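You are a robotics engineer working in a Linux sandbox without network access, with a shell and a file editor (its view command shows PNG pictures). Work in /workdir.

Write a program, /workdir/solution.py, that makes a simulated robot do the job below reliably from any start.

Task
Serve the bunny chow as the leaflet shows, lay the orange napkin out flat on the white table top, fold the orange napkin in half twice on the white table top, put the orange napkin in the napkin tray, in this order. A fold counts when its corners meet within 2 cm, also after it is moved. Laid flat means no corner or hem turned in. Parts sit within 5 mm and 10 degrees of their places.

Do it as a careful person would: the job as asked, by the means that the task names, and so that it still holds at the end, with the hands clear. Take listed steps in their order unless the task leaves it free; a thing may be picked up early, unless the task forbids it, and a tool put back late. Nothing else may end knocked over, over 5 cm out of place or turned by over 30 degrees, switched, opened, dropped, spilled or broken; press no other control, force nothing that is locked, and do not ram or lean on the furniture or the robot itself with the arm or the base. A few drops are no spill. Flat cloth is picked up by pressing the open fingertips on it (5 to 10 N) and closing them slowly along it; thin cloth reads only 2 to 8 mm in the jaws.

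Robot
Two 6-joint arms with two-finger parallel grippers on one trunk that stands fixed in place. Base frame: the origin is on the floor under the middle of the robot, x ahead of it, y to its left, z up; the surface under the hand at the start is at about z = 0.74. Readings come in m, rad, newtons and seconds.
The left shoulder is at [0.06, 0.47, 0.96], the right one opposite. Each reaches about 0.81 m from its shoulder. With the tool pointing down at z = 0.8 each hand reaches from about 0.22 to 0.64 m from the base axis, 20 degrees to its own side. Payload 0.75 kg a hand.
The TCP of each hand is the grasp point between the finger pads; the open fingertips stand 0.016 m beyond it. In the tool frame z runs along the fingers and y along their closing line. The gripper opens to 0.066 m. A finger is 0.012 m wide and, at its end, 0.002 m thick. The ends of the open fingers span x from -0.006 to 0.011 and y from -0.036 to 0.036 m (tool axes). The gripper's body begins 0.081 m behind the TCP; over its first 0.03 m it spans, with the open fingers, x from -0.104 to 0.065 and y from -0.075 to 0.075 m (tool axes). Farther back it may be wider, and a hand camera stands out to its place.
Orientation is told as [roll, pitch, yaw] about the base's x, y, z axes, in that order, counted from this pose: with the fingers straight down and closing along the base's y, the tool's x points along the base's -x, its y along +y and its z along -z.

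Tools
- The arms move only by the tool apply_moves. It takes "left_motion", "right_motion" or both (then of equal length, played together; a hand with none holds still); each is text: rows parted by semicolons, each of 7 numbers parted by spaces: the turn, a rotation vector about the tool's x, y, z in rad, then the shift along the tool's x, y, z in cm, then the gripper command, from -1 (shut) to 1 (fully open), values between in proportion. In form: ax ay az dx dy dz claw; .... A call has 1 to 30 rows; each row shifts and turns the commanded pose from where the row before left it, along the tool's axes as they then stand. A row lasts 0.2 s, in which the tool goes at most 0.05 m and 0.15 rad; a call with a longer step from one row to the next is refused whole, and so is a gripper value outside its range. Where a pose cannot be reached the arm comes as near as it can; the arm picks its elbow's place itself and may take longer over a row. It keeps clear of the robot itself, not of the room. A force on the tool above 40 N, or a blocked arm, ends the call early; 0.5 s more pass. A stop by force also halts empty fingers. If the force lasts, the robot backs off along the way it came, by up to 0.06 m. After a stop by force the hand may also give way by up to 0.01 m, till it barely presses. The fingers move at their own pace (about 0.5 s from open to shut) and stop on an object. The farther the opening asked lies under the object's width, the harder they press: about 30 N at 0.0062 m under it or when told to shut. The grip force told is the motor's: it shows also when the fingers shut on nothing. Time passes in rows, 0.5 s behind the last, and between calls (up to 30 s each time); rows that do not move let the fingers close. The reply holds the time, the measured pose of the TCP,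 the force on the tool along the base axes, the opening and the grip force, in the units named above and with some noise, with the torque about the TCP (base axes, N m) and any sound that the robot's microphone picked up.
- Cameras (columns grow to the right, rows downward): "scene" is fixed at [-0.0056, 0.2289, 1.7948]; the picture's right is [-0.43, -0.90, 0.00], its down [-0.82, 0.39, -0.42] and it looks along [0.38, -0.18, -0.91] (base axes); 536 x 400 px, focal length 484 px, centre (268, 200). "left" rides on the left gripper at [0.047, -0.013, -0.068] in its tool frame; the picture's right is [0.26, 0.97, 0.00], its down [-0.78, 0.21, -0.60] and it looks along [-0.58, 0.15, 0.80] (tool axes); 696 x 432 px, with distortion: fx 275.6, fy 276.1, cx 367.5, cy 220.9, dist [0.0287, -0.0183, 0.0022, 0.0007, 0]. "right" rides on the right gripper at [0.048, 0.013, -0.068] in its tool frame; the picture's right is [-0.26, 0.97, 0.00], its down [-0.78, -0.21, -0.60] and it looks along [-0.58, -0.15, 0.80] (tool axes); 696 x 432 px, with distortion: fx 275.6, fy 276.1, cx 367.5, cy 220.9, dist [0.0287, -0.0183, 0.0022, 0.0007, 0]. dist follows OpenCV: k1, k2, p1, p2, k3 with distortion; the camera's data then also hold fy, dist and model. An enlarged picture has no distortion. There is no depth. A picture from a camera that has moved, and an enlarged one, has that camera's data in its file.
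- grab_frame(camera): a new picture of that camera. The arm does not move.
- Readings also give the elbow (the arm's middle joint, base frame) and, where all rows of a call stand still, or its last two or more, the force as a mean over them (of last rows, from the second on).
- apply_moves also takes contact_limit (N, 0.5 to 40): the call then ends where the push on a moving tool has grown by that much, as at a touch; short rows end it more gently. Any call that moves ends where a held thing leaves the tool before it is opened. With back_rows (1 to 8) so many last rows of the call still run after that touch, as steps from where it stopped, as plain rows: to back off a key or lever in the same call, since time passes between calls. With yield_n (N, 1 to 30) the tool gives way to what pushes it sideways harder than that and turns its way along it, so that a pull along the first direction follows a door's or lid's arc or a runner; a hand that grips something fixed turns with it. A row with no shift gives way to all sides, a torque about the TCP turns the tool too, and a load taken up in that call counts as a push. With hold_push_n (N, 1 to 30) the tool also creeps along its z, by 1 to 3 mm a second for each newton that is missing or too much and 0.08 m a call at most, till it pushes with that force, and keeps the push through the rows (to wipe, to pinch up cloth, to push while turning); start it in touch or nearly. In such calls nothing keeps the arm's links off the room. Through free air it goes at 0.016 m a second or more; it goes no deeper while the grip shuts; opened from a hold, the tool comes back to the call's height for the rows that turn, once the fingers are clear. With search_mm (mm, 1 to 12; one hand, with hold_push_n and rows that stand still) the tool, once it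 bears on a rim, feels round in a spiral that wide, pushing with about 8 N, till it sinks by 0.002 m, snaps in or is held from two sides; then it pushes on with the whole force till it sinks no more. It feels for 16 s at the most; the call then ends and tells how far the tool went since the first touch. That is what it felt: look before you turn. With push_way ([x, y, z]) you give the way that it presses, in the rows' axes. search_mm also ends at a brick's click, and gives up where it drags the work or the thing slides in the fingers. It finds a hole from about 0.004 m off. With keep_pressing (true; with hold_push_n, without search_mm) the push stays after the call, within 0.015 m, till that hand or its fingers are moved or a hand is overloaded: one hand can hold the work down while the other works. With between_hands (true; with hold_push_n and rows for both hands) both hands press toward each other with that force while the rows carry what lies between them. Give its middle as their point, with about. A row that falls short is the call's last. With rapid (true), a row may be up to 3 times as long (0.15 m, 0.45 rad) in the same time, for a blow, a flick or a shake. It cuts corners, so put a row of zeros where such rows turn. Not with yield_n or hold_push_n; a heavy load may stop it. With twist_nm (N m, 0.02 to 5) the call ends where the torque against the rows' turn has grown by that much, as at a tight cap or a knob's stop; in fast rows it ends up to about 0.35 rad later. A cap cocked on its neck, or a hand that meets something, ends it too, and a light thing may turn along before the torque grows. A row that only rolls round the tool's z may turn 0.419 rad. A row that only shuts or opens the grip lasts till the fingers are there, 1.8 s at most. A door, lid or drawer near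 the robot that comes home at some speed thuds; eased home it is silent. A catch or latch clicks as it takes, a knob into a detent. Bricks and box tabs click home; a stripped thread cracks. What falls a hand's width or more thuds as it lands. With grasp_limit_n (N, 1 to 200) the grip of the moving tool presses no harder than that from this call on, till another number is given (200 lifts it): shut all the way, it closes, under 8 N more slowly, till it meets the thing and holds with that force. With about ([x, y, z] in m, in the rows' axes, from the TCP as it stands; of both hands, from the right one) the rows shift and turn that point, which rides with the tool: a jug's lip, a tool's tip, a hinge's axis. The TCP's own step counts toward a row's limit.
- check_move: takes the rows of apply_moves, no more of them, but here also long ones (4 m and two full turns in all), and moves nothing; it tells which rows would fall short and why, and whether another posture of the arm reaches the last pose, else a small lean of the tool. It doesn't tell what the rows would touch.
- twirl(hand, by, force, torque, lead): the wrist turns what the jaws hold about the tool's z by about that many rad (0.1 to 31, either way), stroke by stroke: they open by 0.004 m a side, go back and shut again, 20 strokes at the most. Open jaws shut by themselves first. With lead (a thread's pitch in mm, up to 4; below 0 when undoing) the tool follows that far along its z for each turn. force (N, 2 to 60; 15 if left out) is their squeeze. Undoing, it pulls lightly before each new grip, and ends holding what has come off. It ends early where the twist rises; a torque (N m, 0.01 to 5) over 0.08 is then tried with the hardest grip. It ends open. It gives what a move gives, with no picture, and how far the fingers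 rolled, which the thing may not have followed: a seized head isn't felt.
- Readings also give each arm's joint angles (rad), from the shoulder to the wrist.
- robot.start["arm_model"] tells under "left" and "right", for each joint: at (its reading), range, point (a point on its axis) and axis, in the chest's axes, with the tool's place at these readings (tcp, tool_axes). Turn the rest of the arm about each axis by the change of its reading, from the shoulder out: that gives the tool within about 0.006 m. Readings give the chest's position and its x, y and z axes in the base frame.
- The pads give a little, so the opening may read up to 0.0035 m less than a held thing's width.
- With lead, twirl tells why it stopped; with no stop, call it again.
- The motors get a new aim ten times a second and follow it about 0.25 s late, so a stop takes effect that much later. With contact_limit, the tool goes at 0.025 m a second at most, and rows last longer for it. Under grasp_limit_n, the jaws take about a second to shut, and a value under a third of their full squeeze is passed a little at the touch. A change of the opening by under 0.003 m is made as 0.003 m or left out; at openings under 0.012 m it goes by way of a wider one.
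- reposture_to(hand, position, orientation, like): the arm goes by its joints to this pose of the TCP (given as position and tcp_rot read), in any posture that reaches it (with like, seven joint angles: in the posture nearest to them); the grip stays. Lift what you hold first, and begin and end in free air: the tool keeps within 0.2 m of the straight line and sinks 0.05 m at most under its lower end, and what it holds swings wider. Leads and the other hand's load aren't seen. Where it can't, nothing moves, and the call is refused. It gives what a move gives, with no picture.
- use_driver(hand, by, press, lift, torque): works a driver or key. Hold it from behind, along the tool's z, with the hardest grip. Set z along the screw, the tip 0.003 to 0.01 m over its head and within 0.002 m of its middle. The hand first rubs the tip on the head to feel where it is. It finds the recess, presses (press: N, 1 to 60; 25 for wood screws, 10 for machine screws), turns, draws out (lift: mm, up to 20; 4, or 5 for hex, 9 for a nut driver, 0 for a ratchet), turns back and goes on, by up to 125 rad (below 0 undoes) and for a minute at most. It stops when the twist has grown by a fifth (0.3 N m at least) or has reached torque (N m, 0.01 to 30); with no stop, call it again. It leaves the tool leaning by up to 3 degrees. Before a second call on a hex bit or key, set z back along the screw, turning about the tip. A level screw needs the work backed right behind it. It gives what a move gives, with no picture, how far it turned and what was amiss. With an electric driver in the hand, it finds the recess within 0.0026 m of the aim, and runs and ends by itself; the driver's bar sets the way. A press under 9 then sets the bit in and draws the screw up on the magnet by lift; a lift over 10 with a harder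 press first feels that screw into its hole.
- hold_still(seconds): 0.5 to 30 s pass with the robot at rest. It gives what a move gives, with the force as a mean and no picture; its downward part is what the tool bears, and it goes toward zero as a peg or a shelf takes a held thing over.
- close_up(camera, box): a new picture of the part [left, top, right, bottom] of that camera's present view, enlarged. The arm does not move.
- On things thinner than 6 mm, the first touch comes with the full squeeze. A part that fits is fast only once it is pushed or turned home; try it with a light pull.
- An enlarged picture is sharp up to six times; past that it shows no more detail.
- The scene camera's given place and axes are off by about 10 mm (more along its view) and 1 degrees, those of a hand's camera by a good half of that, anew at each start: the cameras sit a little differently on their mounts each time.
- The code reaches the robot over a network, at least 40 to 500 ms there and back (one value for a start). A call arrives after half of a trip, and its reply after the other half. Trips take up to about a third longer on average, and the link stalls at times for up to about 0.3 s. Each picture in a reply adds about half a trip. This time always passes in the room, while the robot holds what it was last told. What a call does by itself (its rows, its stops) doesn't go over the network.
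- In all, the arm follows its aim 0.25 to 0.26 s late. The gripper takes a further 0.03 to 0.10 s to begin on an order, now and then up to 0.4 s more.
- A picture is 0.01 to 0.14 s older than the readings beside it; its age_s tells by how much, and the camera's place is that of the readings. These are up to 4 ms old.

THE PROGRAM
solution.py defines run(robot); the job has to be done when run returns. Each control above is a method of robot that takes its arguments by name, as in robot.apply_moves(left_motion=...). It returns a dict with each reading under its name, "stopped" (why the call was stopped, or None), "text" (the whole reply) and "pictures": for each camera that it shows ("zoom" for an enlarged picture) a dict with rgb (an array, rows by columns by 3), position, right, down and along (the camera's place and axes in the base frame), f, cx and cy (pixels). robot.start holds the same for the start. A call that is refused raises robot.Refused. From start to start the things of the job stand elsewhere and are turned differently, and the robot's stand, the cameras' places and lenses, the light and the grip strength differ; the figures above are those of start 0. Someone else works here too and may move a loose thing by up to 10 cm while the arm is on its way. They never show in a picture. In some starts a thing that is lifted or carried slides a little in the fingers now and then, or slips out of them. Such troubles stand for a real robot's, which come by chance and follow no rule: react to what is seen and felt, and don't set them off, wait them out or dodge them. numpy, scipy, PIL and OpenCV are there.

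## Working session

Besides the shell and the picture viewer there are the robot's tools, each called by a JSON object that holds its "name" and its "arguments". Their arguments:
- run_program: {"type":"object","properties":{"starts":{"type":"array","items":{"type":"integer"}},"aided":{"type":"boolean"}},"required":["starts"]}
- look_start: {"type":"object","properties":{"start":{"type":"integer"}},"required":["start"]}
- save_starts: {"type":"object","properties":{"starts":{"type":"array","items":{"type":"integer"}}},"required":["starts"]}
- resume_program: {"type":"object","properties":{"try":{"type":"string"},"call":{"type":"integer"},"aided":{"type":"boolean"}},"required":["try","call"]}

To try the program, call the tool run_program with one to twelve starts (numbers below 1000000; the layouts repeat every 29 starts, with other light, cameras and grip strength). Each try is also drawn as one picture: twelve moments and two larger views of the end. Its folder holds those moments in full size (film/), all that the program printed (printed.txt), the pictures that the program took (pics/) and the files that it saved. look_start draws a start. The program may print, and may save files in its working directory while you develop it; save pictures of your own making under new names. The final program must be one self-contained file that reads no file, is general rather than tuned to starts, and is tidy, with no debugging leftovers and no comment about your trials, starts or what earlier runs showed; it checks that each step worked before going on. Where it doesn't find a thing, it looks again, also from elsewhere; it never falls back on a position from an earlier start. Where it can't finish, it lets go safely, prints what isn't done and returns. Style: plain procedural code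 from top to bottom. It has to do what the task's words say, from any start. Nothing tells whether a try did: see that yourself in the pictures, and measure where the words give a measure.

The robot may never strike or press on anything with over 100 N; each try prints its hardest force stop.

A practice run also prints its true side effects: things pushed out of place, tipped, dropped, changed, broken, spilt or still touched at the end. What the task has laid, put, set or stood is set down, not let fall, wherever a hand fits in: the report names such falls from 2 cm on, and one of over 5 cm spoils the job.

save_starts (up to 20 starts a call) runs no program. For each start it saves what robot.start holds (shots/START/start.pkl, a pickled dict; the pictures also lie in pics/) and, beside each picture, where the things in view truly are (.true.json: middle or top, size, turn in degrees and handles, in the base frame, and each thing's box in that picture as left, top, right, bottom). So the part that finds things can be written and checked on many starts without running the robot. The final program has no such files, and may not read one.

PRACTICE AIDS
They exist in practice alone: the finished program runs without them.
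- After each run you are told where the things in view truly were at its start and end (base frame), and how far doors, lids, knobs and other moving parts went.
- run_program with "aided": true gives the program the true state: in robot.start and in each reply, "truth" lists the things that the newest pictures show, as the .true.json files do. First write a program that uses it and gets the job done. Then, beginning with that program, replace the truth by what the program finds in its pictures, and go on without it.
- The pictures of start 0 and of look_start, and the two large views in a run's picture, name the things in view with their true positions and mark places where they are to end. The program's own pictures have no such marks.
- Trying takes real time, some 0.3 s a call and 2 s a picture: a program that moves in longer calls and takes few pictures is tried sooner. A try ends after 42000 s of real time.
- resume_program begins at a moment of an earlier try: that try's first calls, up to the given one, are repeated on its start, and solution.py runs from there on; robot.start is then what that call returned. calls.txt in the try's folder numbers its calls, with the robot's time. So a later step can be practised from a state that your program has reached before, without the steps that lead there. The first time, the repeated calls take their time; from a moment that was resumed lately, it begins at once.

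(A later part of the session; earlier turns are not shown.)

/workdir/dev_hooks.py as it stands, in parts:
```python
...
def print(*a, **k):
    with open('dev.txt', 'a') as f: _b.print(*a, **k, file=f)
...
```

{"name": "run_program", "arguments": {"starts": [77,78,79,80,81,82,83,84,85,86,87,88], "aided": true}}

```text
start 77: the program ran to its end; ended at 914 s after 604 calls; force stops 0; side effects: none; picture: runs/182_start77/film.png
truly, at the start (base frame, m): serving board middle [0.352, -0.203, 0.748], turned -100.0 degrees; curry-filled loaf middle [0.49, -0.406, 0.77], turned 177.0 degrees; bread plug middle [0.516, 0.005, 0.752], turned -99.0 degrees; sambal spoon middle [0.571, -0.149, 0.746], turned -145.0 degrees; carrot sambal dish middle [0.534, -0.28, 0.756], turned -168.0 degrees; chutney dish middle [0.592, -0.427, 0.756], turned 164.0 degrees; raita dish middle [0.342, -0.377, 0.756], turned 4.0 degrees; orange napkin middle [0.45, 0.182, 0.761], its own corners [[0.433, 0.206, 0.74], [0.396, 0.166, 0.756], [0.453, 0.049, 0.741], [0.541, 0.247, 0.742]], 29% lying open; white table top top [0.556, 0.04, 0.74], turned -90.0 degrees; tray top [0.45, 0.402, 0.745], turned -80.0 degrees; napkin tray middle [0.45, 0.402, 0.754], turned -80.0 degrees
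truly, at the end (base frame, m): serving board middle [0.354, -0.198, 0.748], turned -101.0 degrees; curry-filled loaf middle [0.367, -0.135, 0.779], turned 79.0 degrees; bread plug middle [0.368, -0.137, 0.812], turned 79.0 degrees; sambal spoon middle [0.29, -0.229, 0.755], turned -102.0 degrees; carrot sambal dish middle [0.4, -0.22, 0.765], turned 90.0 degrees; chutney dish middle [0.387, -0.283, 0.765], turned 63.0 degrees; raita dish middle [0.341, -0.241, 0.765], turned -83.0 degrees; orange napkin middle [0.449, 0.396, 0.748], its own corners [[0.396, 0.312, 0.751], [0.395, 0.312, 0.75], [0.391, 0.316, 0.749], [0.396, 0.319, 0.76]], 27% lying open; white table top top [0.556, 0.04, 0.74], turned -90.0 degrees; tray top [0.45, 0.402, 0.745], turned -79.0 degrees; napkin tray middle [0.45, 0.402, 0.754], turned -79.0 degrees

start 78: the program ran to its end; ended at 1022 s after 606 calls; force stops 0; side effects: none; picture: runs/182_start78/film.png
truly, at the start (base frame, m): serving board middle [0.346, -0.206, 0.748], turned -93.0 degrees; curry-filled loaf middle [0.407, -0.476, 0.77], turned -152.0 degrees; bread plug middle [0.511, -0.2, 0.752], turned -160.0 degrees; sambal spoon middle [0.499, -0.035, 0.746], turned 99.0 degrees; carrot sambal dish middle [0.504, -0.295, 0.756], turned 165.0 degrees; chutney dish middle [0.453, -0.382, 0.756], turned -164.0 degrees; raita dish middle [0.263, -0.397, 0.756], turned 18.0 degrees; orange napkin middle [0.448, 0.127, 0.756], its own corners [[0.415, 0.139, 0.74], [0.391, 0.061, 0.769], [0.494, 0.002, 0.754], [0.508, 0.198, 0.742]], 31% lying open; white table top top [0.506, 0.04, 0.74], turned -90.0 degrees; tray top [0.461, 0.447, 0.745], turned -60.0 degrees; leaflet middle [0.707,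 -0.164, 0.873], turned -89.0 degrees; napkin tray middle [0.461, 0.447, 0.754], turned -60.0 degrees
truly, at the end (base frame, m): serving board middle [0.348, -0.205, 0.748], turned -92.0 degrees; curry-filled loaf middle [0.351, -0.143, 0.779], turned 88.0 degrees; bread plug middle [0.353, -0.143, 0.812], turned 89.0 degrees; sambal spoon middle [0.292, -0.243, 0.755], turned -90.0 degrees; carrot sambal dish middle [0.396, -0.219, 0.765], turned 73.0 degrees; chutney dish middle [0.394, -0.283, 0.765], turned 104.0 degrees; raita dish middle [0.342, -0.25, 0.765], turned 3.0 degrees; orange napkin middle [0.461, 0.446, 0.748], its own corners [[0.454, 0.346, 0.751], [0.428, 0.353, 0.753], [0.431, 0.352, 0.752], [0.445, 0.352, 0.753]], 28% lying open; white table top top [0.506, 0.04, 0.74], turned -90.0 degrees; tray top [0.461, 0.447, 0.745], turned -60.0 degrees; napkin tray middle [0.461, 0.447, 0.754], turned -60.0 degrees

start 79: the program ran to its end; ended at 1300 s after 820 calls; force stops 2, the hardest at 54 N; side effects: none; picture: runs/182_start79/film.png
truly, at the start (base frame, m): serving board middle [0.332, -0.269, 0.748], turned -71.0 degrees; curry-filled loaf middle [0.546, -0.377, 0.77], turned -150.0 degrees; bread plug middle [0.535, -0.235, 0.752], turned -124.0 degrees; sambal spoon middle [0.52, -0.058, 0.746], turned 154.0 degrees; carrot sambal dish middle [0.397, -0.088, 0.756], turned 23.0 degrees; chutney dish middle [0.423, -0.485, 0.756], turned -161.0 degrees; raita dish middle [0.306, -0.469, 0.756], turned 141.0 degrees; orange napkin middle [0.377, 0.126, 0.754], its own corners [[0.34, 0.133, 0.741], [0.32, 0.076, 0.758], [0.402, -0.016, 0.741], [0.445, 0.22, 0.741]], 37% lying open; white table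 top top [0.506, -0.01, 0.74], turned -90.0 degrees; tray top [0.424, 0.349, 0.745], turned -119.0 degrees; napkin tray middle [0.424, 0.349, 0.754], turned -119.0 degrees; leaflet middle [0.716, -0.195, 0.873], turned -88.0 degrees
truly, at the end (base frame, m): serving board middle [0.322, -0.271, 0.748], turned -73.0 degrees; curry-filled loaf middle [0.305, -0.21, 0.779], turned 108.0 degrees; bread plug middle [0.305, -0.208, 0.812], turned 107.0 degrees; sambal spoon middle [0.279, -0.324, 0.755], turned -74.0 degrees; carrot sambal dish middle [0.373, -0.267, 0.765], turned -48.0 degrees; chutney dish middle [0.393, -0.328, 0.765], turned 130.0 degrees; raita dish middle [0.331, -0.314, 0.765], turned -156.0 degrees; orange napkin middle [0.417, 0.343, 0.748], its own corners [[0.322, 0.31, 0.754], [0.338, 0.315, 0.764], [0.326, 0.316, 0.747], [0.324, 0.312, 0.749]], 26% lying open; white table top top [0.506, -0.01, 0.74], turned -90.0 degrees; tray top [0.424, 0.349, 0.745], turned -119.0 degrees; napkin tray middle [0.424, 0.349, 0.754], turned -119.0 degrees

start 80: the program ran to its end; ended at 927 s after 526 calls; force stops 8, the hardest at 52 N; side effects: none; picture: runs/182_start80/film.png
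truly, at the start (base frame, m): serving board middle [0.325, -0.299, 0.748], turned -81.0 degrees; curry-filled loaf middle [0.277, -0.521, 0.77], turned -167.0 degrees; bread plug middle [0.429, -0.491, 0.752], turned 92.0 degrees; sambal spoon middle [0.514, -0.201, 0.746], turned 0.0 degrees; carrot sambal dish middle [0.568, -0.402, 0.756], turned 98.0 degrees; chutney dish middle [0.485, -0.295, 0.756], turned -160.0 degrees; raita dish middle [0.476, -0.378, 0.756], turned -80.0 degrees; orange napkin middle [0.421, 0.041, 0.76], its own corners [[0.404, 0.067, 0.74], [0.37, 0.008, 0.746], [0.425, -0.1, 0.746], [0.503, 0.092, 0.741]], 31% lying open; white table top top [0.506, -0.06, 0.74], turned -90.0 degrees; tray top [0.304, 0.348, 0.745], turned -91.0 degrees; leaflet middle [0.705, -0.26, 0.873], turned -90.0 degrees; napkin tray middle [0.304, 0.348, 0.754], turned -91.0 degrees
truly, at the end (base frame, m): serving board middle [0.325, -0.297, 0.748], turned -81.0 degrees; curry-filled loaf middle [0.316, -0.235, 0.779], turned 99.0 degrees; bread plug middle [0.317, -0.236, 0.812], turned -80.0 degrees; sambal spoon middle [0.277, -0.34, 0.758], turned -79.0 degrees; carrot sambal dish middle [0.376, -0.301, 0.765], turned 17.0 degrees; chutney dish middle [0.387, -0.364, 0.765], turned 117.0 degrees; raita dish middle [0.327, -0.341, 0.765], turned 65.0 degrees; orange napkin middle [0.3, 0.341, 0.748], its own corners [[0.235, 0.268, 0.751], [0.232, 0.268, 0.749], [0.233, 0.273, 0.748], [0.237, 0.27, 0.754]], 26% lying open; white table top top [0.506, -0.06, 0.74], turned -90.0 degrees; tray top [0.304, 0.348, 0.745], turned -91.0 degrees; napkin tray middle [0.304, 0.348, 0.754], turned -91.0 degrees

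start 81: the program ran to its end; ended at 968 s after 584 calls; force stops 1, the hardest at 48 N; side effects: bc loaf broken; picture: runs/182_start81/film.png
truly, at the start (base frame, m): serving board middle [0.319, -0.168, 0.748], turned -90.0 degrees; curry-filled loaf middle [0.472, -0.209, 0.77], turned 47.0 degrees; bread plug middle [0.565, -0.223, 0.752], turned -6.0 degrees; sambal spoon middle [0.52, -0.091, 0.746], turned -44.0 degrees; carrot sambal dish middle [0.483, -0.301, 0.756], turned -108.0 degrees; chutney dish middle [0.401, -0.406, 0.756], turned -93.0 degrees; raita dish middle [0.527, -0.397, 0.756], turned -157.0 degrees; orange napkin middle [0.445, 0.194, 0.76], its own corners [[0.427, 0.22, 0.741], [0.451, 0.106, 0.748], [0.458, 0.061, 0.741], [0.512, 0.27, 0.744]], 27% lying open; white table top top [0.506, 0.04, 0.74], turned -90.0 degrees; tray top [0.443, 0.449, 0.745], turned -110.0 degrees; leaflet middle [0.702, -0.207, 0.873], turned -90.0 degrees
truly, at the end (base frame, m): serving board middle [0.321, -0.169, 0.748], turned -89.0 degrees; curry-filled loaf middle [0.321, -0.106, 0.777], turned -90.0 degrees; bread plug middle [0.322, -0.104, 0.808], turned 90.0 degrees; sambal spoon middle [0.267, -0.21, 0.755], turned -89.0 degrees; carrot sambal dish middle [0.37, -0.18, 0.765], turned -138.0 degrees; chutney dish middle [0.372, -0.245, 0.765], turned 177.0 degrees; raita dish middle [0.317, -0.213, 0.765], turned 143.0 degrees; orange napkin middle [0.432, 0.445, 0.748], its own corners [[0.346, 0.396, 0.748], [0.343, 0.398, 0.746], [0.342, 0.411, 0.747], [0.346, 0.401, 0.751]], 27% lying open; white table top top [0.506, 0.04, 0.74], turned -90.0 degrees; tray top [0.443, 0.449, 0.745], turned -110.0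 degrees; napkin tray middle [0.443, 0.449, 0.754], turned -110.0 degrees

start 82: the program ran to its end; ended at 1000 s after 520 calls; force stops 0; side effects: none; picture: runs/182_start82/film.png
truly, at the start (base frame, m): serving board middle [0.301, -0.174, 0.748], turned -85.0 degrees; curry-filled loaf middle [0.42, -0.516, 0.77], turned 106.0 degrees; bread plug middle [0.519, -0.351, 0.752], turned -130.0 degrees; sambal spoon middle [0.487, -0.124, 0.746], turned 130.0 degrees; carrot sambal dish middle [0.539, -0.265, 0.756], turned 80.0 degrees; chutney dish middle [0.46, -0.429, 0.756], turned -13.0 degrees; raita dish middle [0.274, -0.422, 0.756], turned 12.0 degrees; orange napkin middle [0.45, 0.039, 0.76], its own corners [[0.435, 0.068, 0.74], [0.382, -0.013, 0.743], [0.426, -0.08, 0.741], [0.549, 0.125, 0.741]], 32% lying open; white table top top [0.506, -0.06, 0.74], turned -90.0 degrees; tray top [0.371, 0.346, 0.745], turned -53.0 degrees; leaflet middle [0.702, -0.267, 0.873], turned -94.0 degrees; napkin tray middle [0.371, 0.346, 0.754], turned -53.0 degrees
truly, at the end (base frame, m): serving board middle [0.297, -0.172, 0.748], turned -85.0 degrees; curry-filled loaf middle [0.292, -0.107, 0.779], turned 95.0 degrees; bread plug middle [0.291, -0.106, 0.812], turned -85.0 degrees; sambal spoon middle [0.246, -0.216, 0.755], turned -83.0 degrees; carrot sambal dish middle [0.347, -0.179, 0.765], turned 38.0 degrees; chutney dish middle [0.353, -0.243, 0.765], turned -98.0 degrees; raita dish middle [0.296, -0.216, 0.765], turned 2.0 degrees; orange napkin middle [0.362, 0.339, 0.748], its own corners [[0.353, 0.237, 0.75], [0.351, 0.239, 0.746], [0.345, 0.249, 0.746], [0.352, 0.244, 0.751]], 27% lying open; white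 table top top [0.506, -0.06, 0.74], turned -90.0 degrees; tray top [0.371, 0.346, 0.745], turned -53.0 degrees; napkin tray middle [0.371, 0.346, 0.754], turned -53.0 degrees

start 83: the program ran to its end; ended at 942 s after 582 calls; force stops 0; side effects: none; picture: runs/182_start83/film.png
truly, at the start (base frame, m): serving board middle [0.289, -0.176, 0.748], turned -89.0 degrees; curry-filled loaf middle [0.386, -0.354, 0.77], turned 110.0 degrees; bread plug middle [0.429, -0.174, 0.752], turned 156.0 degrees; sambal spoon middle [0.498, -0.069, 0.746], turned 153.0 degrees; carrot sambal dish middle [0.518, -0.354, 0.756], turned 6.0 degrees; chutney dish middle [0.279, -0.461, 0.756], turned 32.0 degrees; raita dish middle [0.317, -0.02, 0.756], turned 10.0 degrees; orange napkin middle [0.383, 0.151, 0.762], its own corners [[0.359, 0.17, 0.74], [0.339, 0.112, 0.751], [0.432, 0.032, 0.741], [0.43, 0.231, 0.741]], 26% lying open; white table top top [0.506, 0.04, 0.74], turned -90.0 degrees; tray top [0.403, 0.452, 0.745], turned -67.0 degrees; leaflet middle [0.704, -0.14, 0.873], turned -85.0 degrees; napkin tray middle [0.403, 0.452, 0.754], turned -67.0 degrees
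truly, at the end (base frame, m): serving board middle [0.292, -0.171, 0.748], turned -90.0 degrees; curry-filled loaf middle [0.293, -0.107, 0.779], turned 89.0 degrees; bread plug middle [0.294, -0.107, 0.812], turned 89.0 degrees; sambal spoon middle [0.234, -0.21, 0.755], turned -93.0 degrees; carrot sambal dish middle [0.341, -0.184, 0.765], turned -86.0 degrees; chutney dish middle [0.34, -0.248, 0.765], turned -57.0 degrees; raita dish middle [0.287, -0.216, 0.765], turned -50.0 degrees; orange napkin middle [0.399, 0.447, 0.748], its own corners [[0.367, 0.352, 0.747], [0.365, 0.352, 0.746], [0.356, 0.36, 0.747], [0.364, 0.357, 0.753]], 27% lying open; white table top top [0.506, 0.04, 0.74], turned -90.0 degrees; tray top [0.403, 0.452, 0.745], turned -67.0 degrees; napkin tray middle [0.403, 0.452, 0.754], turned -67.0 degrees

start 84: the program ran to its end; ended at 1119 s after 719 calls; force stops 3, the hardest at 50 N; side effects: none; picture: runs/182_start84/film.png
truly, at the start (base frame, m): serving board middle [0.307, -0.17, 0.748], turned -96.0 degrees; curry-filled loaf middle [0.467, -0.093, 0.77], turned -87.0 degrees; bread plug middle [0.487, -0.264, 0.752], turned 175.0 degrees; sambal spoon middle [0.449, -0.476, 0.746], turned -169.0 degrees; carrot sambal dish middle [0.462, -0.183, 0.756], turned 118.0 degrees; chutney dish middle [0.464, 0.005, 0.756], turned 66.0 degrees; raita dish middle [0.339, -0.413, 0.756], turned -180.0 degrees; orange napkin middle [0.384, 0.179, 0.761], its own corners [[0.356, 0.202, 0.741], [0.324, 0.152, 0.766], [0.407, 0.047, 0.742], [0.441, 0.266, 0.748]], 31% lying open; white table top top [0.506, 0.04, 0.74], turned -90.0 degrees; tray top [0.311, 0.446, 0.745], turned -88.0 degrees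; napkin tray middle [0.311, 0.446, 0.754], turned -88.0 degrees; leaflet middle [0.713, -0.164, 0.873], turned -92.0 degrees
truly, at the end (base frame, m): serving board middle [0.319, -0.173, 0.748], turned -102.0 degrees; curry-filled loaf middle [0.333, -0.111, 0.779], turned 78.0 degrees; bread plug middle [0.333, -0.112, 0.812], turned -102.0 degrees; sambal spoon middle [0.254, -0.2, 0.755], turned -102.0 degrees; carrot sambal dish middle [0.364, -0.195, 0.765], turned 15.0 degrees; chutney dish middle [0.35, -0.258, 0.765], turned -36.0 degrees; raita dish middle [0.305, -0.215, 0.765], turned -160.0 degrees; orange napkin middle [0.308, 0.448, 0.749], its own corners [[0.235, 0.384, 0.749], [0.274, 0.355, 0.746], [0.234, 0.383, 0.748], [0.235, 0.384, 0.752]], 29% lying open; white table top top [0.506, 0.04, 0.74], turned -90.0 degrees; tray top [0.311, 0.446, 0.745], turned -88.0 degrees; napkin tray middle [0.311, 0.446, 0.754], turned -88.0 degrees

start 85: the program ran to its end; ended at 855 s after 530 calls; force stops 1, the hardest at 46 N; side effects: none; picture: runs/182_start85/film.png
truly, at the start (base frame, m): serving board middle [0.277, -0.242, 0.748], turned -4.0 degrees; curry-filled loaf middle [0.487, -0.217, 0.77], turned 123.0 degrees; bread plug middle [0.509, -0.446, 0.752], turned -103.0 degrees; sambal spoon middle [0.379, -0.064, 0.746], turned -22.0 degrees; carrot sambal dish middle [0.319, -0.546, 0.756], turned 45.0 degrees; chutney dish middle [0.412, -0.399, 0.756], turned 138.0 degrees; raita dish middle [0.326, -0.409, 0.756], turned 163.0 degrees; orange napkin middle [0.408, 0.132, 0.759], its own corners [[0.385, 0.148, 0.74], [0.348, 0.087, 0.767], [0.454, 0.004, 0.741], [0.475, 0.211, 0.741]], 30%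 lying open; white table top top [0.456, -0.01, 0.74], turned -90.0 degrees; tray top [0.362, 0.382, 0.745], turned -80.0 degrees; leaflet middle [0.662, -0.172, 0.873], turned -91.0 degrees; napkin tray middle [0.362, 0.382, 0.754], turned -80.0 degrees
truly, at the end (base frame, m): serving board middle [0.299, -0.239, 0.748], turned -2.0 degrees; curry-filled loaf middle [0.237, -0.237, 0.779], turned -2.0 degrees; bread plug middle [0.236, -0.235, 0.812], turned 178.0 degrees; sambal spoon middle [0.34, -0.297, 0.755], turned -2.0 degrees; carrot sambal dish middle [0.313, -0.191, 0.765], turned 40.0 degrees; chutney dish middle [0.376, -0.193, 0.765], turned 135.0 degrees; raita dish middle [0.342, -0.245, 0.765], turned -65.0 degrees; orange napkin middle [0.354, 0.375, 0.748], its own corners [[0.303, 0.288, 0.747], [0.302, 0.289, 0.746], [0.296, 0.3, 0.746], [0.302, 0.303, 0.761]], 26% lying open; white table top top [0.456, -0.01, 0.74], turned -90.0 degrees; tray top [0.362, 0.382, 0.745], turned -80.0 degrees; napkin tray middle [0.362, 0.382, 0.754], turned -80.0 degrees

start 86: the program ran to its end; ended at 1327 s after 810 calls; force stops 0; side effects: none; picture: runs/182_start86/film.png
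truly, at the start (base frame, m): serving board middle [0.245, -0.225, 0.748], turned -81.0 degrees; curry-filled loaf middle [0.487, -0.409, 0.77], turned 21.0 degrees; bread plug middle [0.398, -0.298, 0.752], turned 39.0 degrees; sambal spoon middle [0.42, -0.153, 0.746], turned 109.0 degrees; carrot sambal dish middle [0.228, -0.439, 0.756], turned -165.0 degrees; chutney dish middle [0.511, -0.301, 0.756], turned 32.0 degrees; raita dish middle [0.501, -0.161, 0.756], turned -27.0 degrees; orange napkin middle [0.323, 0.099, 0.759], its own corners [[0.299, 0.117, 0.74], [0.271, 0.044, 0.749], [0.338, -0.029, 0.741], [0.404, 0.162, 0.741]], 30% lying open; white table top top [0.456, -0.01, 0.74], turned -90.0 degrees; tray top [0.394, 0.43, 0.745], turned -99.0 degrees; leaflet middle [0.663, -0.126, 0.873], turned -90.0 degrees; napkin tray middle [0.394, 0.43, 0.754], turned -99.0 degrees
truly, at the end (base frame, m): serving board middle [0.245, -0.223, 0.748], turned -81.0 degrees; curry-filled loaf middle [0.237, -0.16, 0.779], turned 99.0 degrees; bread plug middle [0.235, -0.159, 0.812], turned 99.0 degrees; sambal spoon middle [0.196, -0.269, 0.755], turned -80.0 degrees; carrot sambal dish middle [0.295, -0.227, 0.765], turned 114.0 degrees; chutney dish middle [0.305, -0.29, 0.765], turned -50.0 degrees; raita dish middle [0.247, -0.267, 0.765], turned 176.0 degrees; orange napkin middle [0.381, 0.048, 0.753], its own corners [[0.514, 0.2, 0.743], [0.333, 0.026, 0.752], [0.31, -0.057, 0.741], [0.375, 0.046, 0.745]], 28% lying open; white table top top [0.456, -0.01, 0.74], turned -90.0 degrees; tray top [0.394, 0.43, 0.745], turned -99.0 degrees; napkin tray middle [0.394, 0.43, 0.754], turned -99.0 degrees

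start 87: the program ran to its end; ended at 1398 s after 789 calls; force stops 0; side effects: none; picture: runs/182_start87/film.png
truly, at the start (base frame, m): serving board middle [0.292, -0.208, 0.748], turned -93.0 degrees; curry-filled loaf middle [0.448, -0.098, 0.77], turned 59.0 degrees; bread plug middle [0.383, 0.008, 0.752], turned -14.0 degrees; sambal spoon middle [0.485, -0.198, 0.746], turned -155.0 degrees; carrot sambal dish middle [0.55, -0.083, 0.756], turned 143.0 degrees; chutney dish middle [0.382, -0.402, 0.756], turned -6.0 degrees; raita dish middle [0.277, -0.375, 0.756], turned -136.0 degrees; orange napkin middle [0.471, 0.186, 0.759], its own corners [[0.447, 0.205, 0.741], [0.422, 0.133, 0.749], [0.506, 0.051, 0.741], [0.531, 0.258, 0.743]], 28% lying open; white table top top [0.506, 0.04, 0.74], turned -90.0 degrees; tray top [0.389, 0.428, 0.745], turned -78.0 degrees; napkin tray middle [0.389, 0.428, 0.754], turned -78.0 degrees; leaflet middle [0.715, -0.168, 0.873], turned -92.0 degrees
truly, at the end (base frame, m): serving board middle [0.289, -0.208, 0.748], turned -99.0 degrees; curry-filled loaf middle [0.3, -0.145, 0.779], turned -99.0 degrees; bread plug middle [0.298, -0.147, 0.812], turned 81.0 degrees; sambal spoon middle [0.226, -0.236, 0.755], turned -101.0 degrees; carrot sambal dish middle [0.335, -0.227, 0.765], turned 162.0 degrees; chutney dish middle [0.325, -0.29, 0.765], turned -103.0 degrees; raita dish middle [0.277, -0.251, 0.765], turned -84.0 degrees; orange napkin middle [0.381, 0.424, 0.748], its own corners [[0.335, 0.338, 0.753], [0.328, 0.34, 0.749], [0.328, 0.344, 0.748], [0.333, 0.342, 0.756]], 27% lying open; white table top top [0.506, 0.04, 0.74], turned -90.0 degrees; tray top [0.389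, 0.428, 0.745], turned -78.0 degrees; napkin tray middle [0.389, 0.428, 0.754], turned -78.0 degrees

start 88: the program ran to its end; ended at 1042 s after 647 calls; force stops 3, the hardest at 47 N; side effects: none; picture: runs/182_start88/film.png
truly, at the start (base frame, m): serving board middle [0.341, -0.168, 0.748], turned -96.0 degrees; curry-filled loaf middle [0.492, -0.443, 0.77], turned 79.0 degrees; bread plug middle [0.586, 0.037, 0.752], turned -86.0 degrees; sambal spoon middle [0.469, -0.121, 0.746], turned 88.0 degrees; carrot sambal dish middle [0.535, -0.325, 0.756], turned -18.0 degrees; chutney dish middle [0.553, -0.059, 0.756], turned -13.0 degrees; raita dish middle [0.334, -0.352, 0.756], turned 115.0 degrees; orange napkin middle [0.475, 0.188, 0.755], its own corners [[0.447, 0.202, 0.74], [0.418, 0.111, 0.76], [0.496, 0.051, 0.741], [0.566, 0.292, 0.741]], 38% lying open; white table top top [0.556, 0.04, 0.74], turned -90.0 degrees; tray top [0.38, 0.401, 0.745], turned -88.0 degrees; napkin tray middle [0.38, 0.401, 0.754], turned -88.0 degrees
truly, at the end (base frame, m): serving board middle [0.345, -0.163, 0.748], turned -96.0 degrees; curry-filled loaf middle [0.352, -0.101, 0.779], turned -96.0 degrees; bread plug middle [0.353, -0.101, 0.812], turned -95.0 degrees; sambal spoon middle [0.288, -0.193, 0.758], turned -94.0 degrees; carrot sambal dish middle [0.393, -0.181, 0.765], turned -68.0 degrees; chutney dish middle [0.387, -0.244, 0.765], turned -109.0 degrees; raita dish middle [0.336, -0.207, 0.765], turned 126.0 degrees; orange napkin middle [0.384, 0.398, 0.749], its own corners [[0.334, 0.308, 0.747], [0.334, 0.31, 0.746], [0.3, 0.343, 0.749], [0.321, 0.332, 0.75]], 29% lying open; white table top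 top [0.556, 0.04, 0.74], turned -90.0 degrees; tray top [0.38, 0.401, 0.745], turned -88.0 degrees; napkin tray middle [0.38, 0.401, 0.754], turned -88.0 degrees
```

```bash
cd /workdir; for r in runs/182_*; do echo "== ${r:5}"; grep -E "CHECK|LIFTED 2|^TRAY|PATH|   low .*>.*>.*>" $r/dev.txt | sed -E 's/^(TRAY) max ([0-9]+).*top ([0-9]+)/\1 \2^\3/; s/LIFTED 2 seen (.*) true.*\] (\[0.*\]) .*/\1\2/; s/   low \[[0-9]+\] .*//; s/   low.*\] [0-9]>[0-9]: ([-0-9]+),.* max ([0-9]+)/\1\/\2/; s/PATH //; s/, /,/g' | tr '\n' ' '; echo; done
```

```text
== 182_start77
CHECK 2 true 8 top 13 excess [-3.  2.] unfilled 0.035 hump 8 [[122,125],[120,120]][0.0041,0.005] B -9/15 L -7/17 R -10/15 CHECK 4 true 15 top 15 excess [1. 3.] unfilled 0.039 hump 10  TRAY 12^20 
== 182_start78
CHECK 2 true 10 top 12 excess [-3.  4.] unfilled 0.036 hump 5 [[135,129],[122,121]][0.0018,0.0092] [[116,119],[119,127]][0.0024,0.0029] L 5/47 R 4/38 B 2/41 CHECK 4 true 34 top 16 excess [11. 11.] unfilled 0.098 hump 12  TRAY 27^23 
== 182_start79
CHECK 2 true 17 top 15 excess [-2.  2.] unfilled 0.038 hump 5 [[118,122],[116,118]][0.0026,0.0035] R -17/20 B -10/21 L -9/24 CHECK 4 true 23 top 18 excess [1. 1.] unfilled 0.031 hump 8  TRAY 21^24 
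== 182_start80
CHECK 2 true 3 top 12 excess [-3.  2.] unfilled 0.024 hump 5 [[119,119],[117,118]][0.0039,0.0055] B -8/15 L -7/15 R -9/13 CHECK 4 true 12 top 14 excess [-1.  3.] unfilled 0.043 hump 11  TRAY 8^16 
== 182_start81
CHECK 2 true 3 top 10 excess [-1.  2.] unfilled 0.044 hump 5 [[122,118],[120,123]][0.0043,0.0026] L -27/34 R -19/20 B -19/27 CHECK 4 true 27 top 25 excess [6. 8.] unfilled 0.103 hump 20  TRAY 16^20 
== 182_start82
CHECK 2 true 4 top 8 excess [-1. -0.] unfilled 0.030 hump 5 [[123,121],[123,119]][0.0038,0.0025] R -13/38 B -11/30 L -10/25 CHECK 4 true 23 top 24 excess [0. 4.] unfilled 0.057 hump 18  TRAY 15^25 
== 182_start83
CHECK 2 true 6 top 9 excess [-1.  0.] unfilled 0.039 hump 4 [[121,117],[121,123]][0.0023,0.0023] B -17/24 L -14/24 R -15/23 CHECK 4 true 22 top 23 excess [3. 5.] unfilled 0.056 hump 15  TRAY 14^19 
== 182_start84
CHECK 2 true 6 top 9 excess [-1.  0.] unfilled 0.035 hump 4 [[131,121],[128,111]][0.0017,0.0026] [[129,121],[111,119]][0.0024,0.002] [[124,121],[127,113]][0.0041,0.0026] L -38/50 R -38/58 B -37/50 CHECK 4 true 50 top 24 excess [11. 14.] unfilled 0.118 hump 16  TRAY 50^23 TRAY 49^22 
== 182_start85
CHECK 2 true 13 top 11 excess [-2.  1.] unfilled 0.026 hump 6 [[120,117],[124,123]][0.0022,0.0026] R -16/19 B -13/20 L -16/21 CHECK 4 true 23 top 19 excess [3. 5.] unfilled 0.075 hump 14  TRAY 21^21 
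== 182_start86

== 182_start87
CHECK 2 true 8 top 11 excess [-2.  2.] unfilled 0.044 hump 6 [[118,119],[122,123]][0.0035,0.0019] [[120,119],[121,123]][0.0026,0.0051] L -7/16 R -14/15 B -9/17 CHECK 4 true 16 top 17 excess [-1.  1.] unfilled 0.036 hump 11  TRAY 10^19 
== 182_start88
CHECK 2 true 4 top 9 excess [-1.  0.] unfilled 0.037 hump 4 [[121,120],[120,125]][0.0022,0.0019] [[129,119],[109,125]][0.0022,0.0022] R -50/54 B -49/53 L -48/52 CHECK 4 true 53 top 22 excess [ 2. 21.] unfilled 0.124 hump 16  TRAY 51^30 TRAY 49^30 
```

```bash
cd /workdir && grep -E "stop:" runs/182_*/dev.txt | cut -c10-130 | head -30; sed -n 1,22p runs/182_start81/dev.txt | cut -c1-150
```

```text
start78/dev.txt:   [21] stop:  [('left ', "(row 10: the arm can't take that pose from this posture; short by 0.007 m")]
start78/dev.txt:   [30] stop:  [('right', "row 4: the arm can't take that pose from this posture; short by 0.019 m a")]
start79/dev.txt:   [238] stop: row 1 (right hand): the force on the tool passed its limit  []
start79/dev.txt:   [241] stop: row 2 (right hand): the force on the tool passed its limit  []
start79/dev.txt:   [294] stop: row 1 (left hand): the held thing left the tool; the comman []
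start80/dev.txt:   [222] stop: row 1 (right hand): the force on the tool passed its limit  []
start80/dev.txt:   [223] stop: row 3 (right hand): the force on the tool passed its limit  []
start80/dev.txt:   [227] stop: row 3 (right hand): the force on the tool passed its limit  []
start80/dev.txt:   [241] stop: row 1 (right hand): the force on the tool passed its limit  []
start80/dev.txt:   [242] stop: row 3 (right hand): the force on the tool passed its limit  []
start80/dev.txt:   [258] stop: row 1 (right hand): the force on the tool passed its limit  []
start80/dev.txt:   [259] stop: row 3 (right hand): the force on the tool passed its limit  []
start80/dev.txt:   [260] stop: row 3 (right hand): the force on the tool passed its limit  []
start80/dev.txt:   touch [ 1 -2  5] 6N 36 [2 2 3] 6N 36   [285] stop: row 3 (left hand): the held thing left the tool; th
start81/dev.txt:   [248] stop: row 1 (right hand): the force on the tool passed its limit  []
start84/dev.txt:   [228] stop: row 1 (right hand): the force on the tool passed its limit  []
start84/dev.txt:   [243] stop: row 1 (right hand): the force on the tool passed its limit  []
start84/dev.txt:   [258] stop: row 1 (right hand): the force on the tool passed its limit  []
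start85/dev.txt:   [246] stop: row 1 (right hand): the force on the tool passed its limit  []
start86/dev.txt:   [22] stop:  [('left ', "row 5: the arm would meet the robot's body; short by 0.018 m and 0.087 ra")]
start86/dev.txt:   [62] stop:  [('right', "row 2: the arm would meet the robot's body; short by 0.005 m and 0.0 rad)")]
start86/dev.txt:   [226] stop: row 8 (right hand): the held thing left the tool; the comma []
start86/dev.txt:   [488] stop:  [('right', '(row 15: joint 5 at its end (1 is at the shoulder); short by 0.009 m and ')]
start86/dev.txt:   [585] stop:  [('right', "row 1: the arm would meet the robot's body; short by 0.012 m and 0.017 ra")]
start86/dev.txt:   [586] stop:  [('right', "row 1: the arm would meet the robot's body; short by 0.003 m and 0.0 rad)")]
start86/dev.txt:   [587] stop:  [('right', "row 1: the arm would meet the robot's body; short by 0.003 m and 0.0 rad)")]
start86/dev.txt:   [588] stop:  [('right', "row 1: the arm would meet the robot's body; short by 0.004 m and 0.0 rad)")]
start86/dev.txt:   [589] stop:  [('right', "row 1: the arm would meet the robot's body; short by 0.004 m and 0.0 rad)")]
start86/dev.txt:   [590] stop:  [('right', "row 1: the arm would meet the robot's body; short by 0.003 m and 0.0 rad)")]
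start86/dev.txt:   [591] stop:  [('right', "row 1: the arm would meet the robot's body; short by 0.004 m and 0.0 rad)")]
   grip loaf right [-0.    0.    0.04  0.   -0.    1.57  0.06] 0.0 23.2 [-2.5 -0.2  6.7]
   grip loaf right [-0.    0.    0.04  0.   -0.    1.57  0.06] 0.0502 6.8 [-0.3 -1.3 -3.2]
   held loaf 191 0.93 [-0.3 -0.   4.8] [ 0.1 -0.1  0.2]
   aim [-0.5  0.2  4.8  1.3  2.1  1.9] (153, 0.87)
   EST-TRUE held [-5.7 -2.5 -2.3] base [-6.1 -4.1] yaw -0
   pressed [ 0.7 -0.2  1.3] 7.3   end [-1.3 -0.8 -2.2] 5.2
   held loaf 189 0.92 [-1.3  0.1  0.2] [-0.3 -1.6  0.1]
   TRUE loaf [1.  1.1] yaw -1 tilt 1 [0.75, 0.811]
   seen [1.1 1.7] yaw -0.7 high -5.1 tilt 0.5 share 0.97 0.0
   TRUE loaf [0.  1.1] yaw -1 tilt 0 [0.747, 0.807]
   grip plug right [0.   0.   0.02 0.   0.1  0.   0.06] 0.0485 4.1 [ 2.1 -0.1 -1. ]
   held plug 82 0.94 [-0.3 -0.1 -0.1] [-0.   0.7  0.1]
   aim [ -1.    1.1  -0.1   0.  -12.3   2. ] (93, 0.83)
   EST-TRUE held [-6.5 -3.3 -1.4] base [-5.8 -4.1] yaw -91
   end [0.1 0.6 2.2] 3.0
   held plug 77 0.89 [-0.1  0.  -0. ] [ 0.2 -0.7  0.2]
   TRUE plug [-1.   2.1] yaw -1 tilt 1 [0.803, 0.828]
   seen [-1.7  0.3] yaw 0.1 high -0.0 tilt 0.1 share 0.93 0.2
   TRUE plug [-1.   1.1] yaw -1 tilt 0 [0.796, 0.82]
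   grip chutney right [ 0.    0.    0.02  0.   -0.    3.93  0.04] 0.042 16.9 [ 1.2 -0.6  0.2]
   held chutney 95 0.8 [-1.2  0.1  1. ] [-0.2 -0.1 -0. ]
   aim [ 1.8  0.5  1.  -2.8  2.   0.4] (103, 0.8)
```

```bash
cd /workdir && for r in runs/182_start{77,79,81,82,83,85,87} runs/179_start{64,76}; do echo -n "${r:5}: "; sed -n '/^BESIDE/,$p' $r/dev.txt | grep -E "astride|gripped|hang|low|off" | sed -E 's/[0-9]>[0-9]: //g; s/^ +//; s/\[[0-9]+\] //; s/^([a-z]+ (\[[0-9.]+\] )?[-0-9,]+) [-0-9,]+ ([-0-9,]+) .* max ([0-9]+)/\1 \3 =\4/' | tr '\n' '|'; echo; done; for s in 80 88 79; do echo == $s; sed -n '/grip spoon/,/checkpoint served/p' runs/182_start$s/dev.txt | grep -vE "held|aim|EST" | cut -c1-135; done
```

```text
182_start77: astride -7,8,-2 -7,2,13 =16|gripped -7,8,-2 -7,0,13 =17|hang -5,9,-2 -7,2,13 =17|low [0.0022] -4,4,1 -5,-4,11 =13|off -4,4,1 -5,-3,11 =12|
182_start79: astride 4,8,0 -9,11,16 =21|gripped 3,9,1 -12,9,16 =22|hang 4,9,1 -12,9,16 =22|low [0.0022] 1,3,2 -13,1,17 =21|off 2,4,2 -12,2,17 =21|
182_start81: astride -2,22,-2 -4,20,1 =26|gripped -2,22,-2 -5,16,1 =25|hang -2,23,-1 -5,17,2 =26|low [0.0019] 0,13,-1 -4,10,4 =16|off 0,13,-1 -4,10,4 =16|
182_start82: astride 1,16,1 -3,18,4 =24|gripped 1,15,1 -1,12,5 =19|hang 1,15,2 -1,12,7 =19|low [0.0025] -5,10,0 -6,5,5 =15|off -5,10,0 -7,5,5 =15|
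182_start83: astride -11,12,-2 -15,13,5 =21|gripped -12,12,-2 -14,7,5 =20|hang -10,12,-2 -13,8,5 =19|low [0.0021] -9,8,-1 -8,3,6 =14|off -9,8,-1 -8,3,6 =14|
182_start85: astride -8,15,-1 -10,6,14 =22|gripped -9,16,-2 -9,-1,14 =24|hang -8,16,-1 -9,0,14 =23|low [0.0019] -5,11,0 -6,-3,15 =21|off -5,11,0 -6,-3,15 =21|
182_start87: astride -3,8,0 -7,9,8 =16|gripped -2,8,0 -6,5,8 =13|hang -3,8,0 -7,5,8 =14|low [0.0022] -1,4,1 -6,2,8 =10|off 0,4,1 -5,2,8 =10|
179_start64: astride -6,19,0 -4,16,3 =23|gripped -6,19,0 -6,11,3 =21|hang -6,19,0 -6,11,3 =21|low [0.0021] -4,16,0 -5,7,3 =17|off -4,16,0 -4,7,3 =17|
179_start76: astride 2,8,0 -4,8,7 =12|gripped 1,9,0 -5,7,7 =12|hang 2,9,0 -4,8,7 =12|low [0.002] 3,5,0 -1,3,8 =9|off 2,5,0 -2,3,8 =9|
== 80
   grip spoon right [-0.04  0.    0.    0.   -0.    0.    0.01] 0.0109 19.2 [ 0.3  0.3 -0.4]
   pressed [-0.4 -1.3  2.4] 5.5   end [-0.4 -1.3  2.4] 5.5
   seen [-6.8 -1. ] yaw -0.2 high 4.6 tilt 4.5 share 0.95 0.0
   TRUE spoon [-7.2 -0.8] yaw 0 tilt 4 [0.748, 0.768]
   seen [-6.8 -0.9] yaw -0.5 high 3.8 tilt 2.5 share 0.99 0.0
   nudge right 0.4 [ 0.27 -0.38  0.75  0.    0.    0.52] 0.97
   [222] stop: row 1 (right hand): the force on the tool passed its limit  []
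   [223] stop: row 3 (right hand): the force on the tool passed its limit  []
   nudged t 347.1 r [ 0.272  -0.3764  0.7608  0.0027 -0.0008  0.5303] F[-2.9, -1.9, 7.9] gap 0.0000 g0
   [227] stop: row 3 (right hand): the force on the tool passed its limit  []
   nudged t 348.6 r [ 0.2728 -0.3769  0.7605  0.0001 -0.0052  0.536 ] F[-1.9, -1.4, 10.3] gap 0.0000 g0
   seen [-6.2 -0. ] yaw -0.1 high 4.0 tilt 2.1 share 0.96 0.0
   TRUE spoon [-6.  0.] yaw 0 tilt 4 [0.748, 0.768]
   seen [-6.3  0. ] yaw -0.1 high 3.7 tilt 2.3 share 0.98 0.0
   nudge right 0.4 [ 0.27 -0.38  0.75  0.    0.    0.52] 0.9
   [241] stop: row 1 (right hand): the force on the tool passed its limit  []
   nudged t 365.3 r [ 0.2746 -0.3762  0.7607 -0.0012 -0.008   0.5239] F[-2.5, -0.6, 10.4] gap 0.0003 g1
   [242] stop: row 3 (right hand): the force on the tool passed its limit  []
   nudged t 370.9 r [ 0.2744 -0.377   0.7606 -0.0019 -0.0092  0.5278] F[-2.8, -1.5, 17.9] gap 0.0000 g0
   seen [-5.3  1.8] yaw 0.6 high 4.2 tilt 2.2 share 0.97 0.0
   TRUE spoon [-5.7  2. ] yaw 1 tilt 4 [0.748, 0.768]
   seen [-5.3  1.9] yaw 0.5 high 4.0 tilt 2.2 share 0.99 0.0
   nudge right 0.4 [ 0.27 -0.38  0.75  0.    0.    0.52] 0.8
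   [258] stop: row 1 (right hand): the force on the tool passed its limit  []
   [259] stop: row 3 (right hand): the force on the tool passed its limit  []
   nudged t 387.5 r [ 0.2766 -0.3764  0.7609  0.003  -0.0046  0.5133] F[-1.7, -1.0, 9.0] gap 0.0003 g1
   [260] stop: row 3 (right hand): the force on the tool passed its limit  []
   nudged t 389.5 r [ 0.2769 -0.3766  0.7609 -0.0053 -0.0175  0.5275] F[-2.1, -0.2, 9.8] gap 0.0005 g0
   seen [-4.4  1.6] yaw 2.2 high 4.4 tilt 2.2 share 0.96 0.0
   TRUE spoon [-4.7  1.9] yaw 2 tilt 4 [0.748, 0.768]
checkpoint served call 266 time 394.9
== 88
   grip spoon right [-0.03  0.    0.    0.   -0.    3.14  0.01] 0.0107 19.1 [ 1.4 -0.6 -1.4]
   pressed [ 0.8 -1.7 -0.2] 5.5   end [ 0.8 -1.7 -0.2] 5.5
   seen [-1.4  0. ] yaw 0.0 high 3.9 tilt 5.5 share 0.86 0.0
   TRUE spoon [-6.7  0.1] yaw 0 tilt 4 [0.748, 0.768]
   seen [-6.4 -0.6] yaw -0.8 high 3.6 tilt 3.4 share 0.96 0.0
   nudge right 0.0 [ 0.28 -0.24  0.75  0.    0.    0.  ] 0.92
   [241] stop: row 1 (right hand): the force on the tool passed its limit  []
   nudged t 335.6 r [ 0.2774 -0.2287  0.7593  0.0108 -0.0096  0.0093] F[1.6, 2.1, 8.0] gap 0.0000 g0
   nudged t 336.9 r [ 0.2778 -0.2288  0.7591  0.0209 -0.0145  0.0103] F[-3.3, 1.9, 22.8] gap 0.0000 g0
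   seen [-4.5  1.1] yaw -0.8 high 3.9 tilt 3.0 share 0.94 0.0
   TRUE spoon [-4.9  2.3] yaw 0 tilt 4 [0.748, 0.769]
   seen [-4.6  1.3] yaw -0.6 high 3.6 tilt 2.0 share 0.98 0.0
   nudge right 0.0 [ 0.28 -0.24  0.75  0.    0.   -0.  ] 0.72
   [256] stop: row 1 (right hand): the force on the tool passed its limit  []
   nudged t 353.1 r [ 0.2789 -0.2324  0.7592  0.004  -0.0058  0.0082] F[-0.5, -0.4, 9.8] gap 0.0000 g0
   nudged t 354.3 r [ 0.2793 -0.2323  0.7588  0.009  -0.0098  0.0091] F[-2.7, -0.5, 29.2] gap 0.0000 g0
   seen [-4.2  1.1] yaw -0.1 high 3.4 tilt 2.3 share 0.95 0.0
   TRUE spoon [-3.8  1.5] yaw 1 tilt 4 [0.748, 0.769]
   seen [-4.2  1.2] yaw -0.1 high 3.5 tilt 1.7 share 0.96 0.0
   nudge right 0.0 [ 0.28 -0.24  0.75  0.    0.    0.  ] 0.7
   [272] stop: row 1 (right hand): the force on the tool passed its limit  []
   nudged t 370.2 r [ 0.2787 -0.2332  0.7592  0.0017 -0.0028  0.0003] F[-0.6, -0.1, 6.9] gap 0.0000 g0
   nudged t 371.5 r [ 0.2792 -0.2332  0.7585  0.0088 -0.0099  0.0031] F[-3.7, -1.2, 30.2] gap 0.0000 g0
   seen [-3.8  1.1] yaw 0.9 high 3.3 tilt 3.0 share 0.95 0.0
   TRUE spoon [-3.8  1.5] yaw 1 tilt 4 [0.748, 0.768]
checkpoint served call 280 time 376.6
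== 79
   grip spoon right [-0.04  0.    0.   -0.15  0.2   0.    0.01] 0.0109 19.3 [ 1.9 -0.6  0.3]
   pressed [ 1.1 -0.   2.6] 9.0   end [ 1.1 -0.   2.6] 9.0
   seen [-0.  -2.1] yaw 4.7 high 7.2 tilt 7.4 share 0.73 0.0
   TRUE spoon [-0.9 -1.9] yaw 6 tilt 35 [0.743, 0.776]
   seen [ 0.2 -2.4] yaw 6.5 high 4.4 tilt 10.7 share 0.65 0.0
   nudge right 0.0 [ 0.29 -0.36  0.75  0.    0.    0.52] 1.43
   [238] stop: row 1 (right hand): the force on the tool passed its limit  []
   nudged t 296.3 r [ 0.2959 -0.3566  0.7591 -0.003  -0.0023  0.5265] F[-2.1, -1.0, 7.4] gap 0.0000 g0
   [241] stop: row 2 (right hand): the force on the tool passed its limit  []
   nudged t 299.5 r [ 0.2963 -0.3566  0.7589 -0.0063 -0.008   0.5243] F[0.6, 0.3, 7.9] gap 0.0000 g0
   seen [-0.4 -0.8] yaw -1.4 high 1.2 tilt 3.2 share 0.98 0.0
   TRUE spoon [-0.6 -0.9] yaw -1 tilt 0 [0.749, 0.761]
checkpoint served call 249 time 304.1
```

```bash
cd /workdir && cat > t69.py <<'E'
import glob,re,sys
import numpy as np
for r in sorted(sum((glob.glob('runs/%s_start*'%k) for k in sys.argv[1:]),[])):
    try: T=open(r+'/dev.txt').read()
    except: continue
    for cyc in T.split('FOLD 1')[1:]:
      for n,b in enumerate(cyc.split('FOLD 2')[1:]):
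        g=lambda p,d='':(re.findall(p,b) or [d])[0]
        m=re.findall(r'middle right ahead (\S+) taken (\S+)',b)
        print(r[5:].replace('_start','/'),n,re.sub(r'\d>\d: ','',b.split('|')[0]).split()[0],'tk',m[-1][1] if m else '','lag',g(r'lag (\S+)'),'sp',g(r"lag.*'right': (?:np.float64\()?0.0(\d\d\d?)")[:3],'F',g(r'touch.*N.*\] (\d+)N'),'ls',g(r'loose \[\d+, (\d+)'),g(r'pinched (U \S+ L \S+ shift \S+)').replace('shift ',''),'g',g(r'LIFTED 2.*\[(0.*)\]').replace('0.00',''),'->',g(r'F2 max (\d+)'))
E
python3 t69.py 174 178 179 182 | awk '$2==0' 
```

```text
174/54 0 -5,3,0 tk 16 lag  sp  F  ls  U 28 L 11 -4/-2 g 24, 17 -> 
174/55 0 6,2,0 tk 4 lag  sp  F  ls  U 31 L 9 2/7 g 18, 17 -> 
174/56 0 4,1,-1 tk 4 lag  sp  F  ls  U 35 L 14 0/-5 g 26, 19 -> 
174/57 0 3,1,-1 tk 20 lag  sp  F  ls  U 30 L 28 -3/-2 g 22, 31 -> 
174/58 0 -1,6,-1 tk 6 lag  sp  F  ls  U 37 L 31 1/-1 g 42, 29 -> 
174/60 0 -1,1,-4 tk 14 lag  sp  F  ls  U 40 L 37 -6/-6 g 17, 25 -> 
174/62 0 0,2,-1 tk 4 lag  sp  F  ls  U 29 L 9 4/5 g 25, 17 -> 
174/63 0 4,-4,0 tk 18 lag  sp  F  ls  U 26 L 25 -3/-1 g 24, 31 -> 
174/64 0 1,0,-1 tk 4 lag  sp  F  ls  U 32 L 11 -2/-0 g 38, 18 -> 
174/65 0 5,3,-2 tk 4 lag  sp  F  ls  U 35 L 35 4/3 g 24, 24 -> 
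178/42 0 1,-2,-1 tk 0 lag 1 sp 480 F 7 ls 15 U 34 L 23 1/2 g 22, 18 -> 
178/54 0 -2,1,-3 tk 0 lag -1 sp 479 F 7 ls 15 U 36 L 37 -2/-2 g 24, 24 -> 
178/55 0 -4,4,0 tk 0 lag -1 sp 519 F 7 ls 17 U 55 L 50 -11/-11 g 45, 28 -> 
178/56 0 5,-2,-5 tk 6 lag 2 sp 500 F  ls  U 49 L 47 -6/-2 g 22, 26 -> 
178/61 0 -3,3,-5 tk 0 lag 0 sp  F 6 ls 16 U 35 L 34 2/2 g 44, 26 -> 
178/61 0 -1,-6,-3 tk 0 lag -1 sp 519 F 6 ls 18 U 34 L 34 -4/-5 g 36, 41 -> 13
178/64 0 -2,1,0 tk 0 lag -1 sp 519 F 6 ls 16 U 66 L 43 3/-2 g 18, 28 -> 
178/66 0 4,2,-1 tk 0 lag 2 sp 500 F 10 ls 16 U 33 L 33 -4/-4 g 42, 17 -> 
178/66 0 12,-4,-11 tk 0 lag -1 sp 480 F 8 ls 15 U 33 L 35 -3/-2 g 36, 25 -> 40
178/67 0 -5,1,0 tk 0 lag -2 sp 539 F 7 ls 19 U 54 L 49 -6/-10 g 36, 28 -> 
178/68 0 6,-2,0 tk 6 lag 4 sp 54 F  ls  U 42 L 38 7/7 g 25, 84 -> 
178/70 0 -1,-1,0 tk 0 lag 0 sp  F 6 ls 17 U 58 L 58 -5/-6 g 22, 31 -> 
179/59 0 -2,2,0 tk 0 lag -1 sp 479 F 6 ls 16 U 37 L 36 -1/-1 g 43, 25 -> 10
179/64 0 1,0,-1 tk 0 lag -1 sp 48 F 6 ls 16 U 34 L 35 3/3 g 24, 24 -> 23
179/66 0 -1,4,0 tk 2 lag 0 sp 47 F 6 ls 15 U 31 L 31 -0/1 g 25, 17 -> 114
179/69 0 0,3,-1 tk 0 lag -1 sp 479 F 8 ls 15 U 33 L 32 -0/-0 g 43, 3 -> 8
179/70 0 -1,-1,-1 tk 0 lag 1 sp 480 F 8 ls 15 U 36 L 14 3/13 g 22, 17 -> 
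179/71 0 -1,0,-1 tk 2 lag -2 sp 489 F 7 ls 17 U 59 L 59 -8/-10 g 19, 22 -> 33
179/72 0 -3,-3,0 tk 0 lag -3 sp 494 F 7 ls 17 U 40 L 37 -2/-1 g 42, 98 -> 
179/73 0 -5,1,0 tk 0 lag -1 sp 479 F 7 ls 16 U 35 L 32 2/2 g 17, 26 -> 
179/74 0 3,-1,0 tk 0 lag 3 sp 494 F 6 ls 17 U 52 L 40 8/3 g 34, 36 -> 57
179/75 0 -3,4,0 tk 0 lag -2 sp 489 F 8 ls 17 U 36 L 35 -0/-1 g 22, 26 -> 10
179/76 0 1,2,-1 tk 2 lag 0 sp 470 F 8 ls 14 U 32 L 33 1/0 g 26, 23 -> 15
182/77 0 2,-1,0 tk 2 lag 2 sp 490 F 7 ls 15 U 31 L 32 -5/-5 g 41, 5 -> 15
182/78 0 -10,4,0 tk 2 lag -4 sp 495 F 7 ls 17 U 37 L 36 0/2 g 18, 92 -> 
182/79 0 2,4,-2 tk 0 lag 1 sp 480 F 6 ls 15 U 32 L 33 3/4 g 26, 35 -> 23
182/80 0 2,3,-1 tk 2 lag 3 sp 495 F 7 ls 17 U 32 L 32 -1/-1 g 39, 55 -> 12
182/81 0 0,3,-1 tk 2 lag 1 sp 48 F 7 ls 16 U 32 L 32 -0/-0 g 43, 26 -> 27
182/82 0 -3,4,0 tk 0 lag 0 sp 470 F 6 ls 15 U 36 L 35 -0/-2 g 38, 25 -> 23
182/83 0 -3,1,0 tk 2 lag 0 sp 47 F 7 ls 15 U 33 L 31 -2/-2 g 23, 23 -> 22
182/84 0 -1,3,0 tk 2 lag -2 sp 489 F 7 ls 16 U 57 L 52 -12/-17 g 17, 26 -> 
182/85 0 -1,2,0 tk 0 lag 0 sp 470 F 6 ls 15 U 33 L 32 1/2 g 22, 26 -> 23
182/87 0 -1,4,0 tk 0 lag 0 sp 470 F 8 ls 16 U 37 L 35 0/1 g 35, 19 -> 
182/88 0 -1,2,0 tk 2 lag -1 sp 479 F 6 ls 16 U 35 L 34 2/3 g 22, 19 -> 
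```

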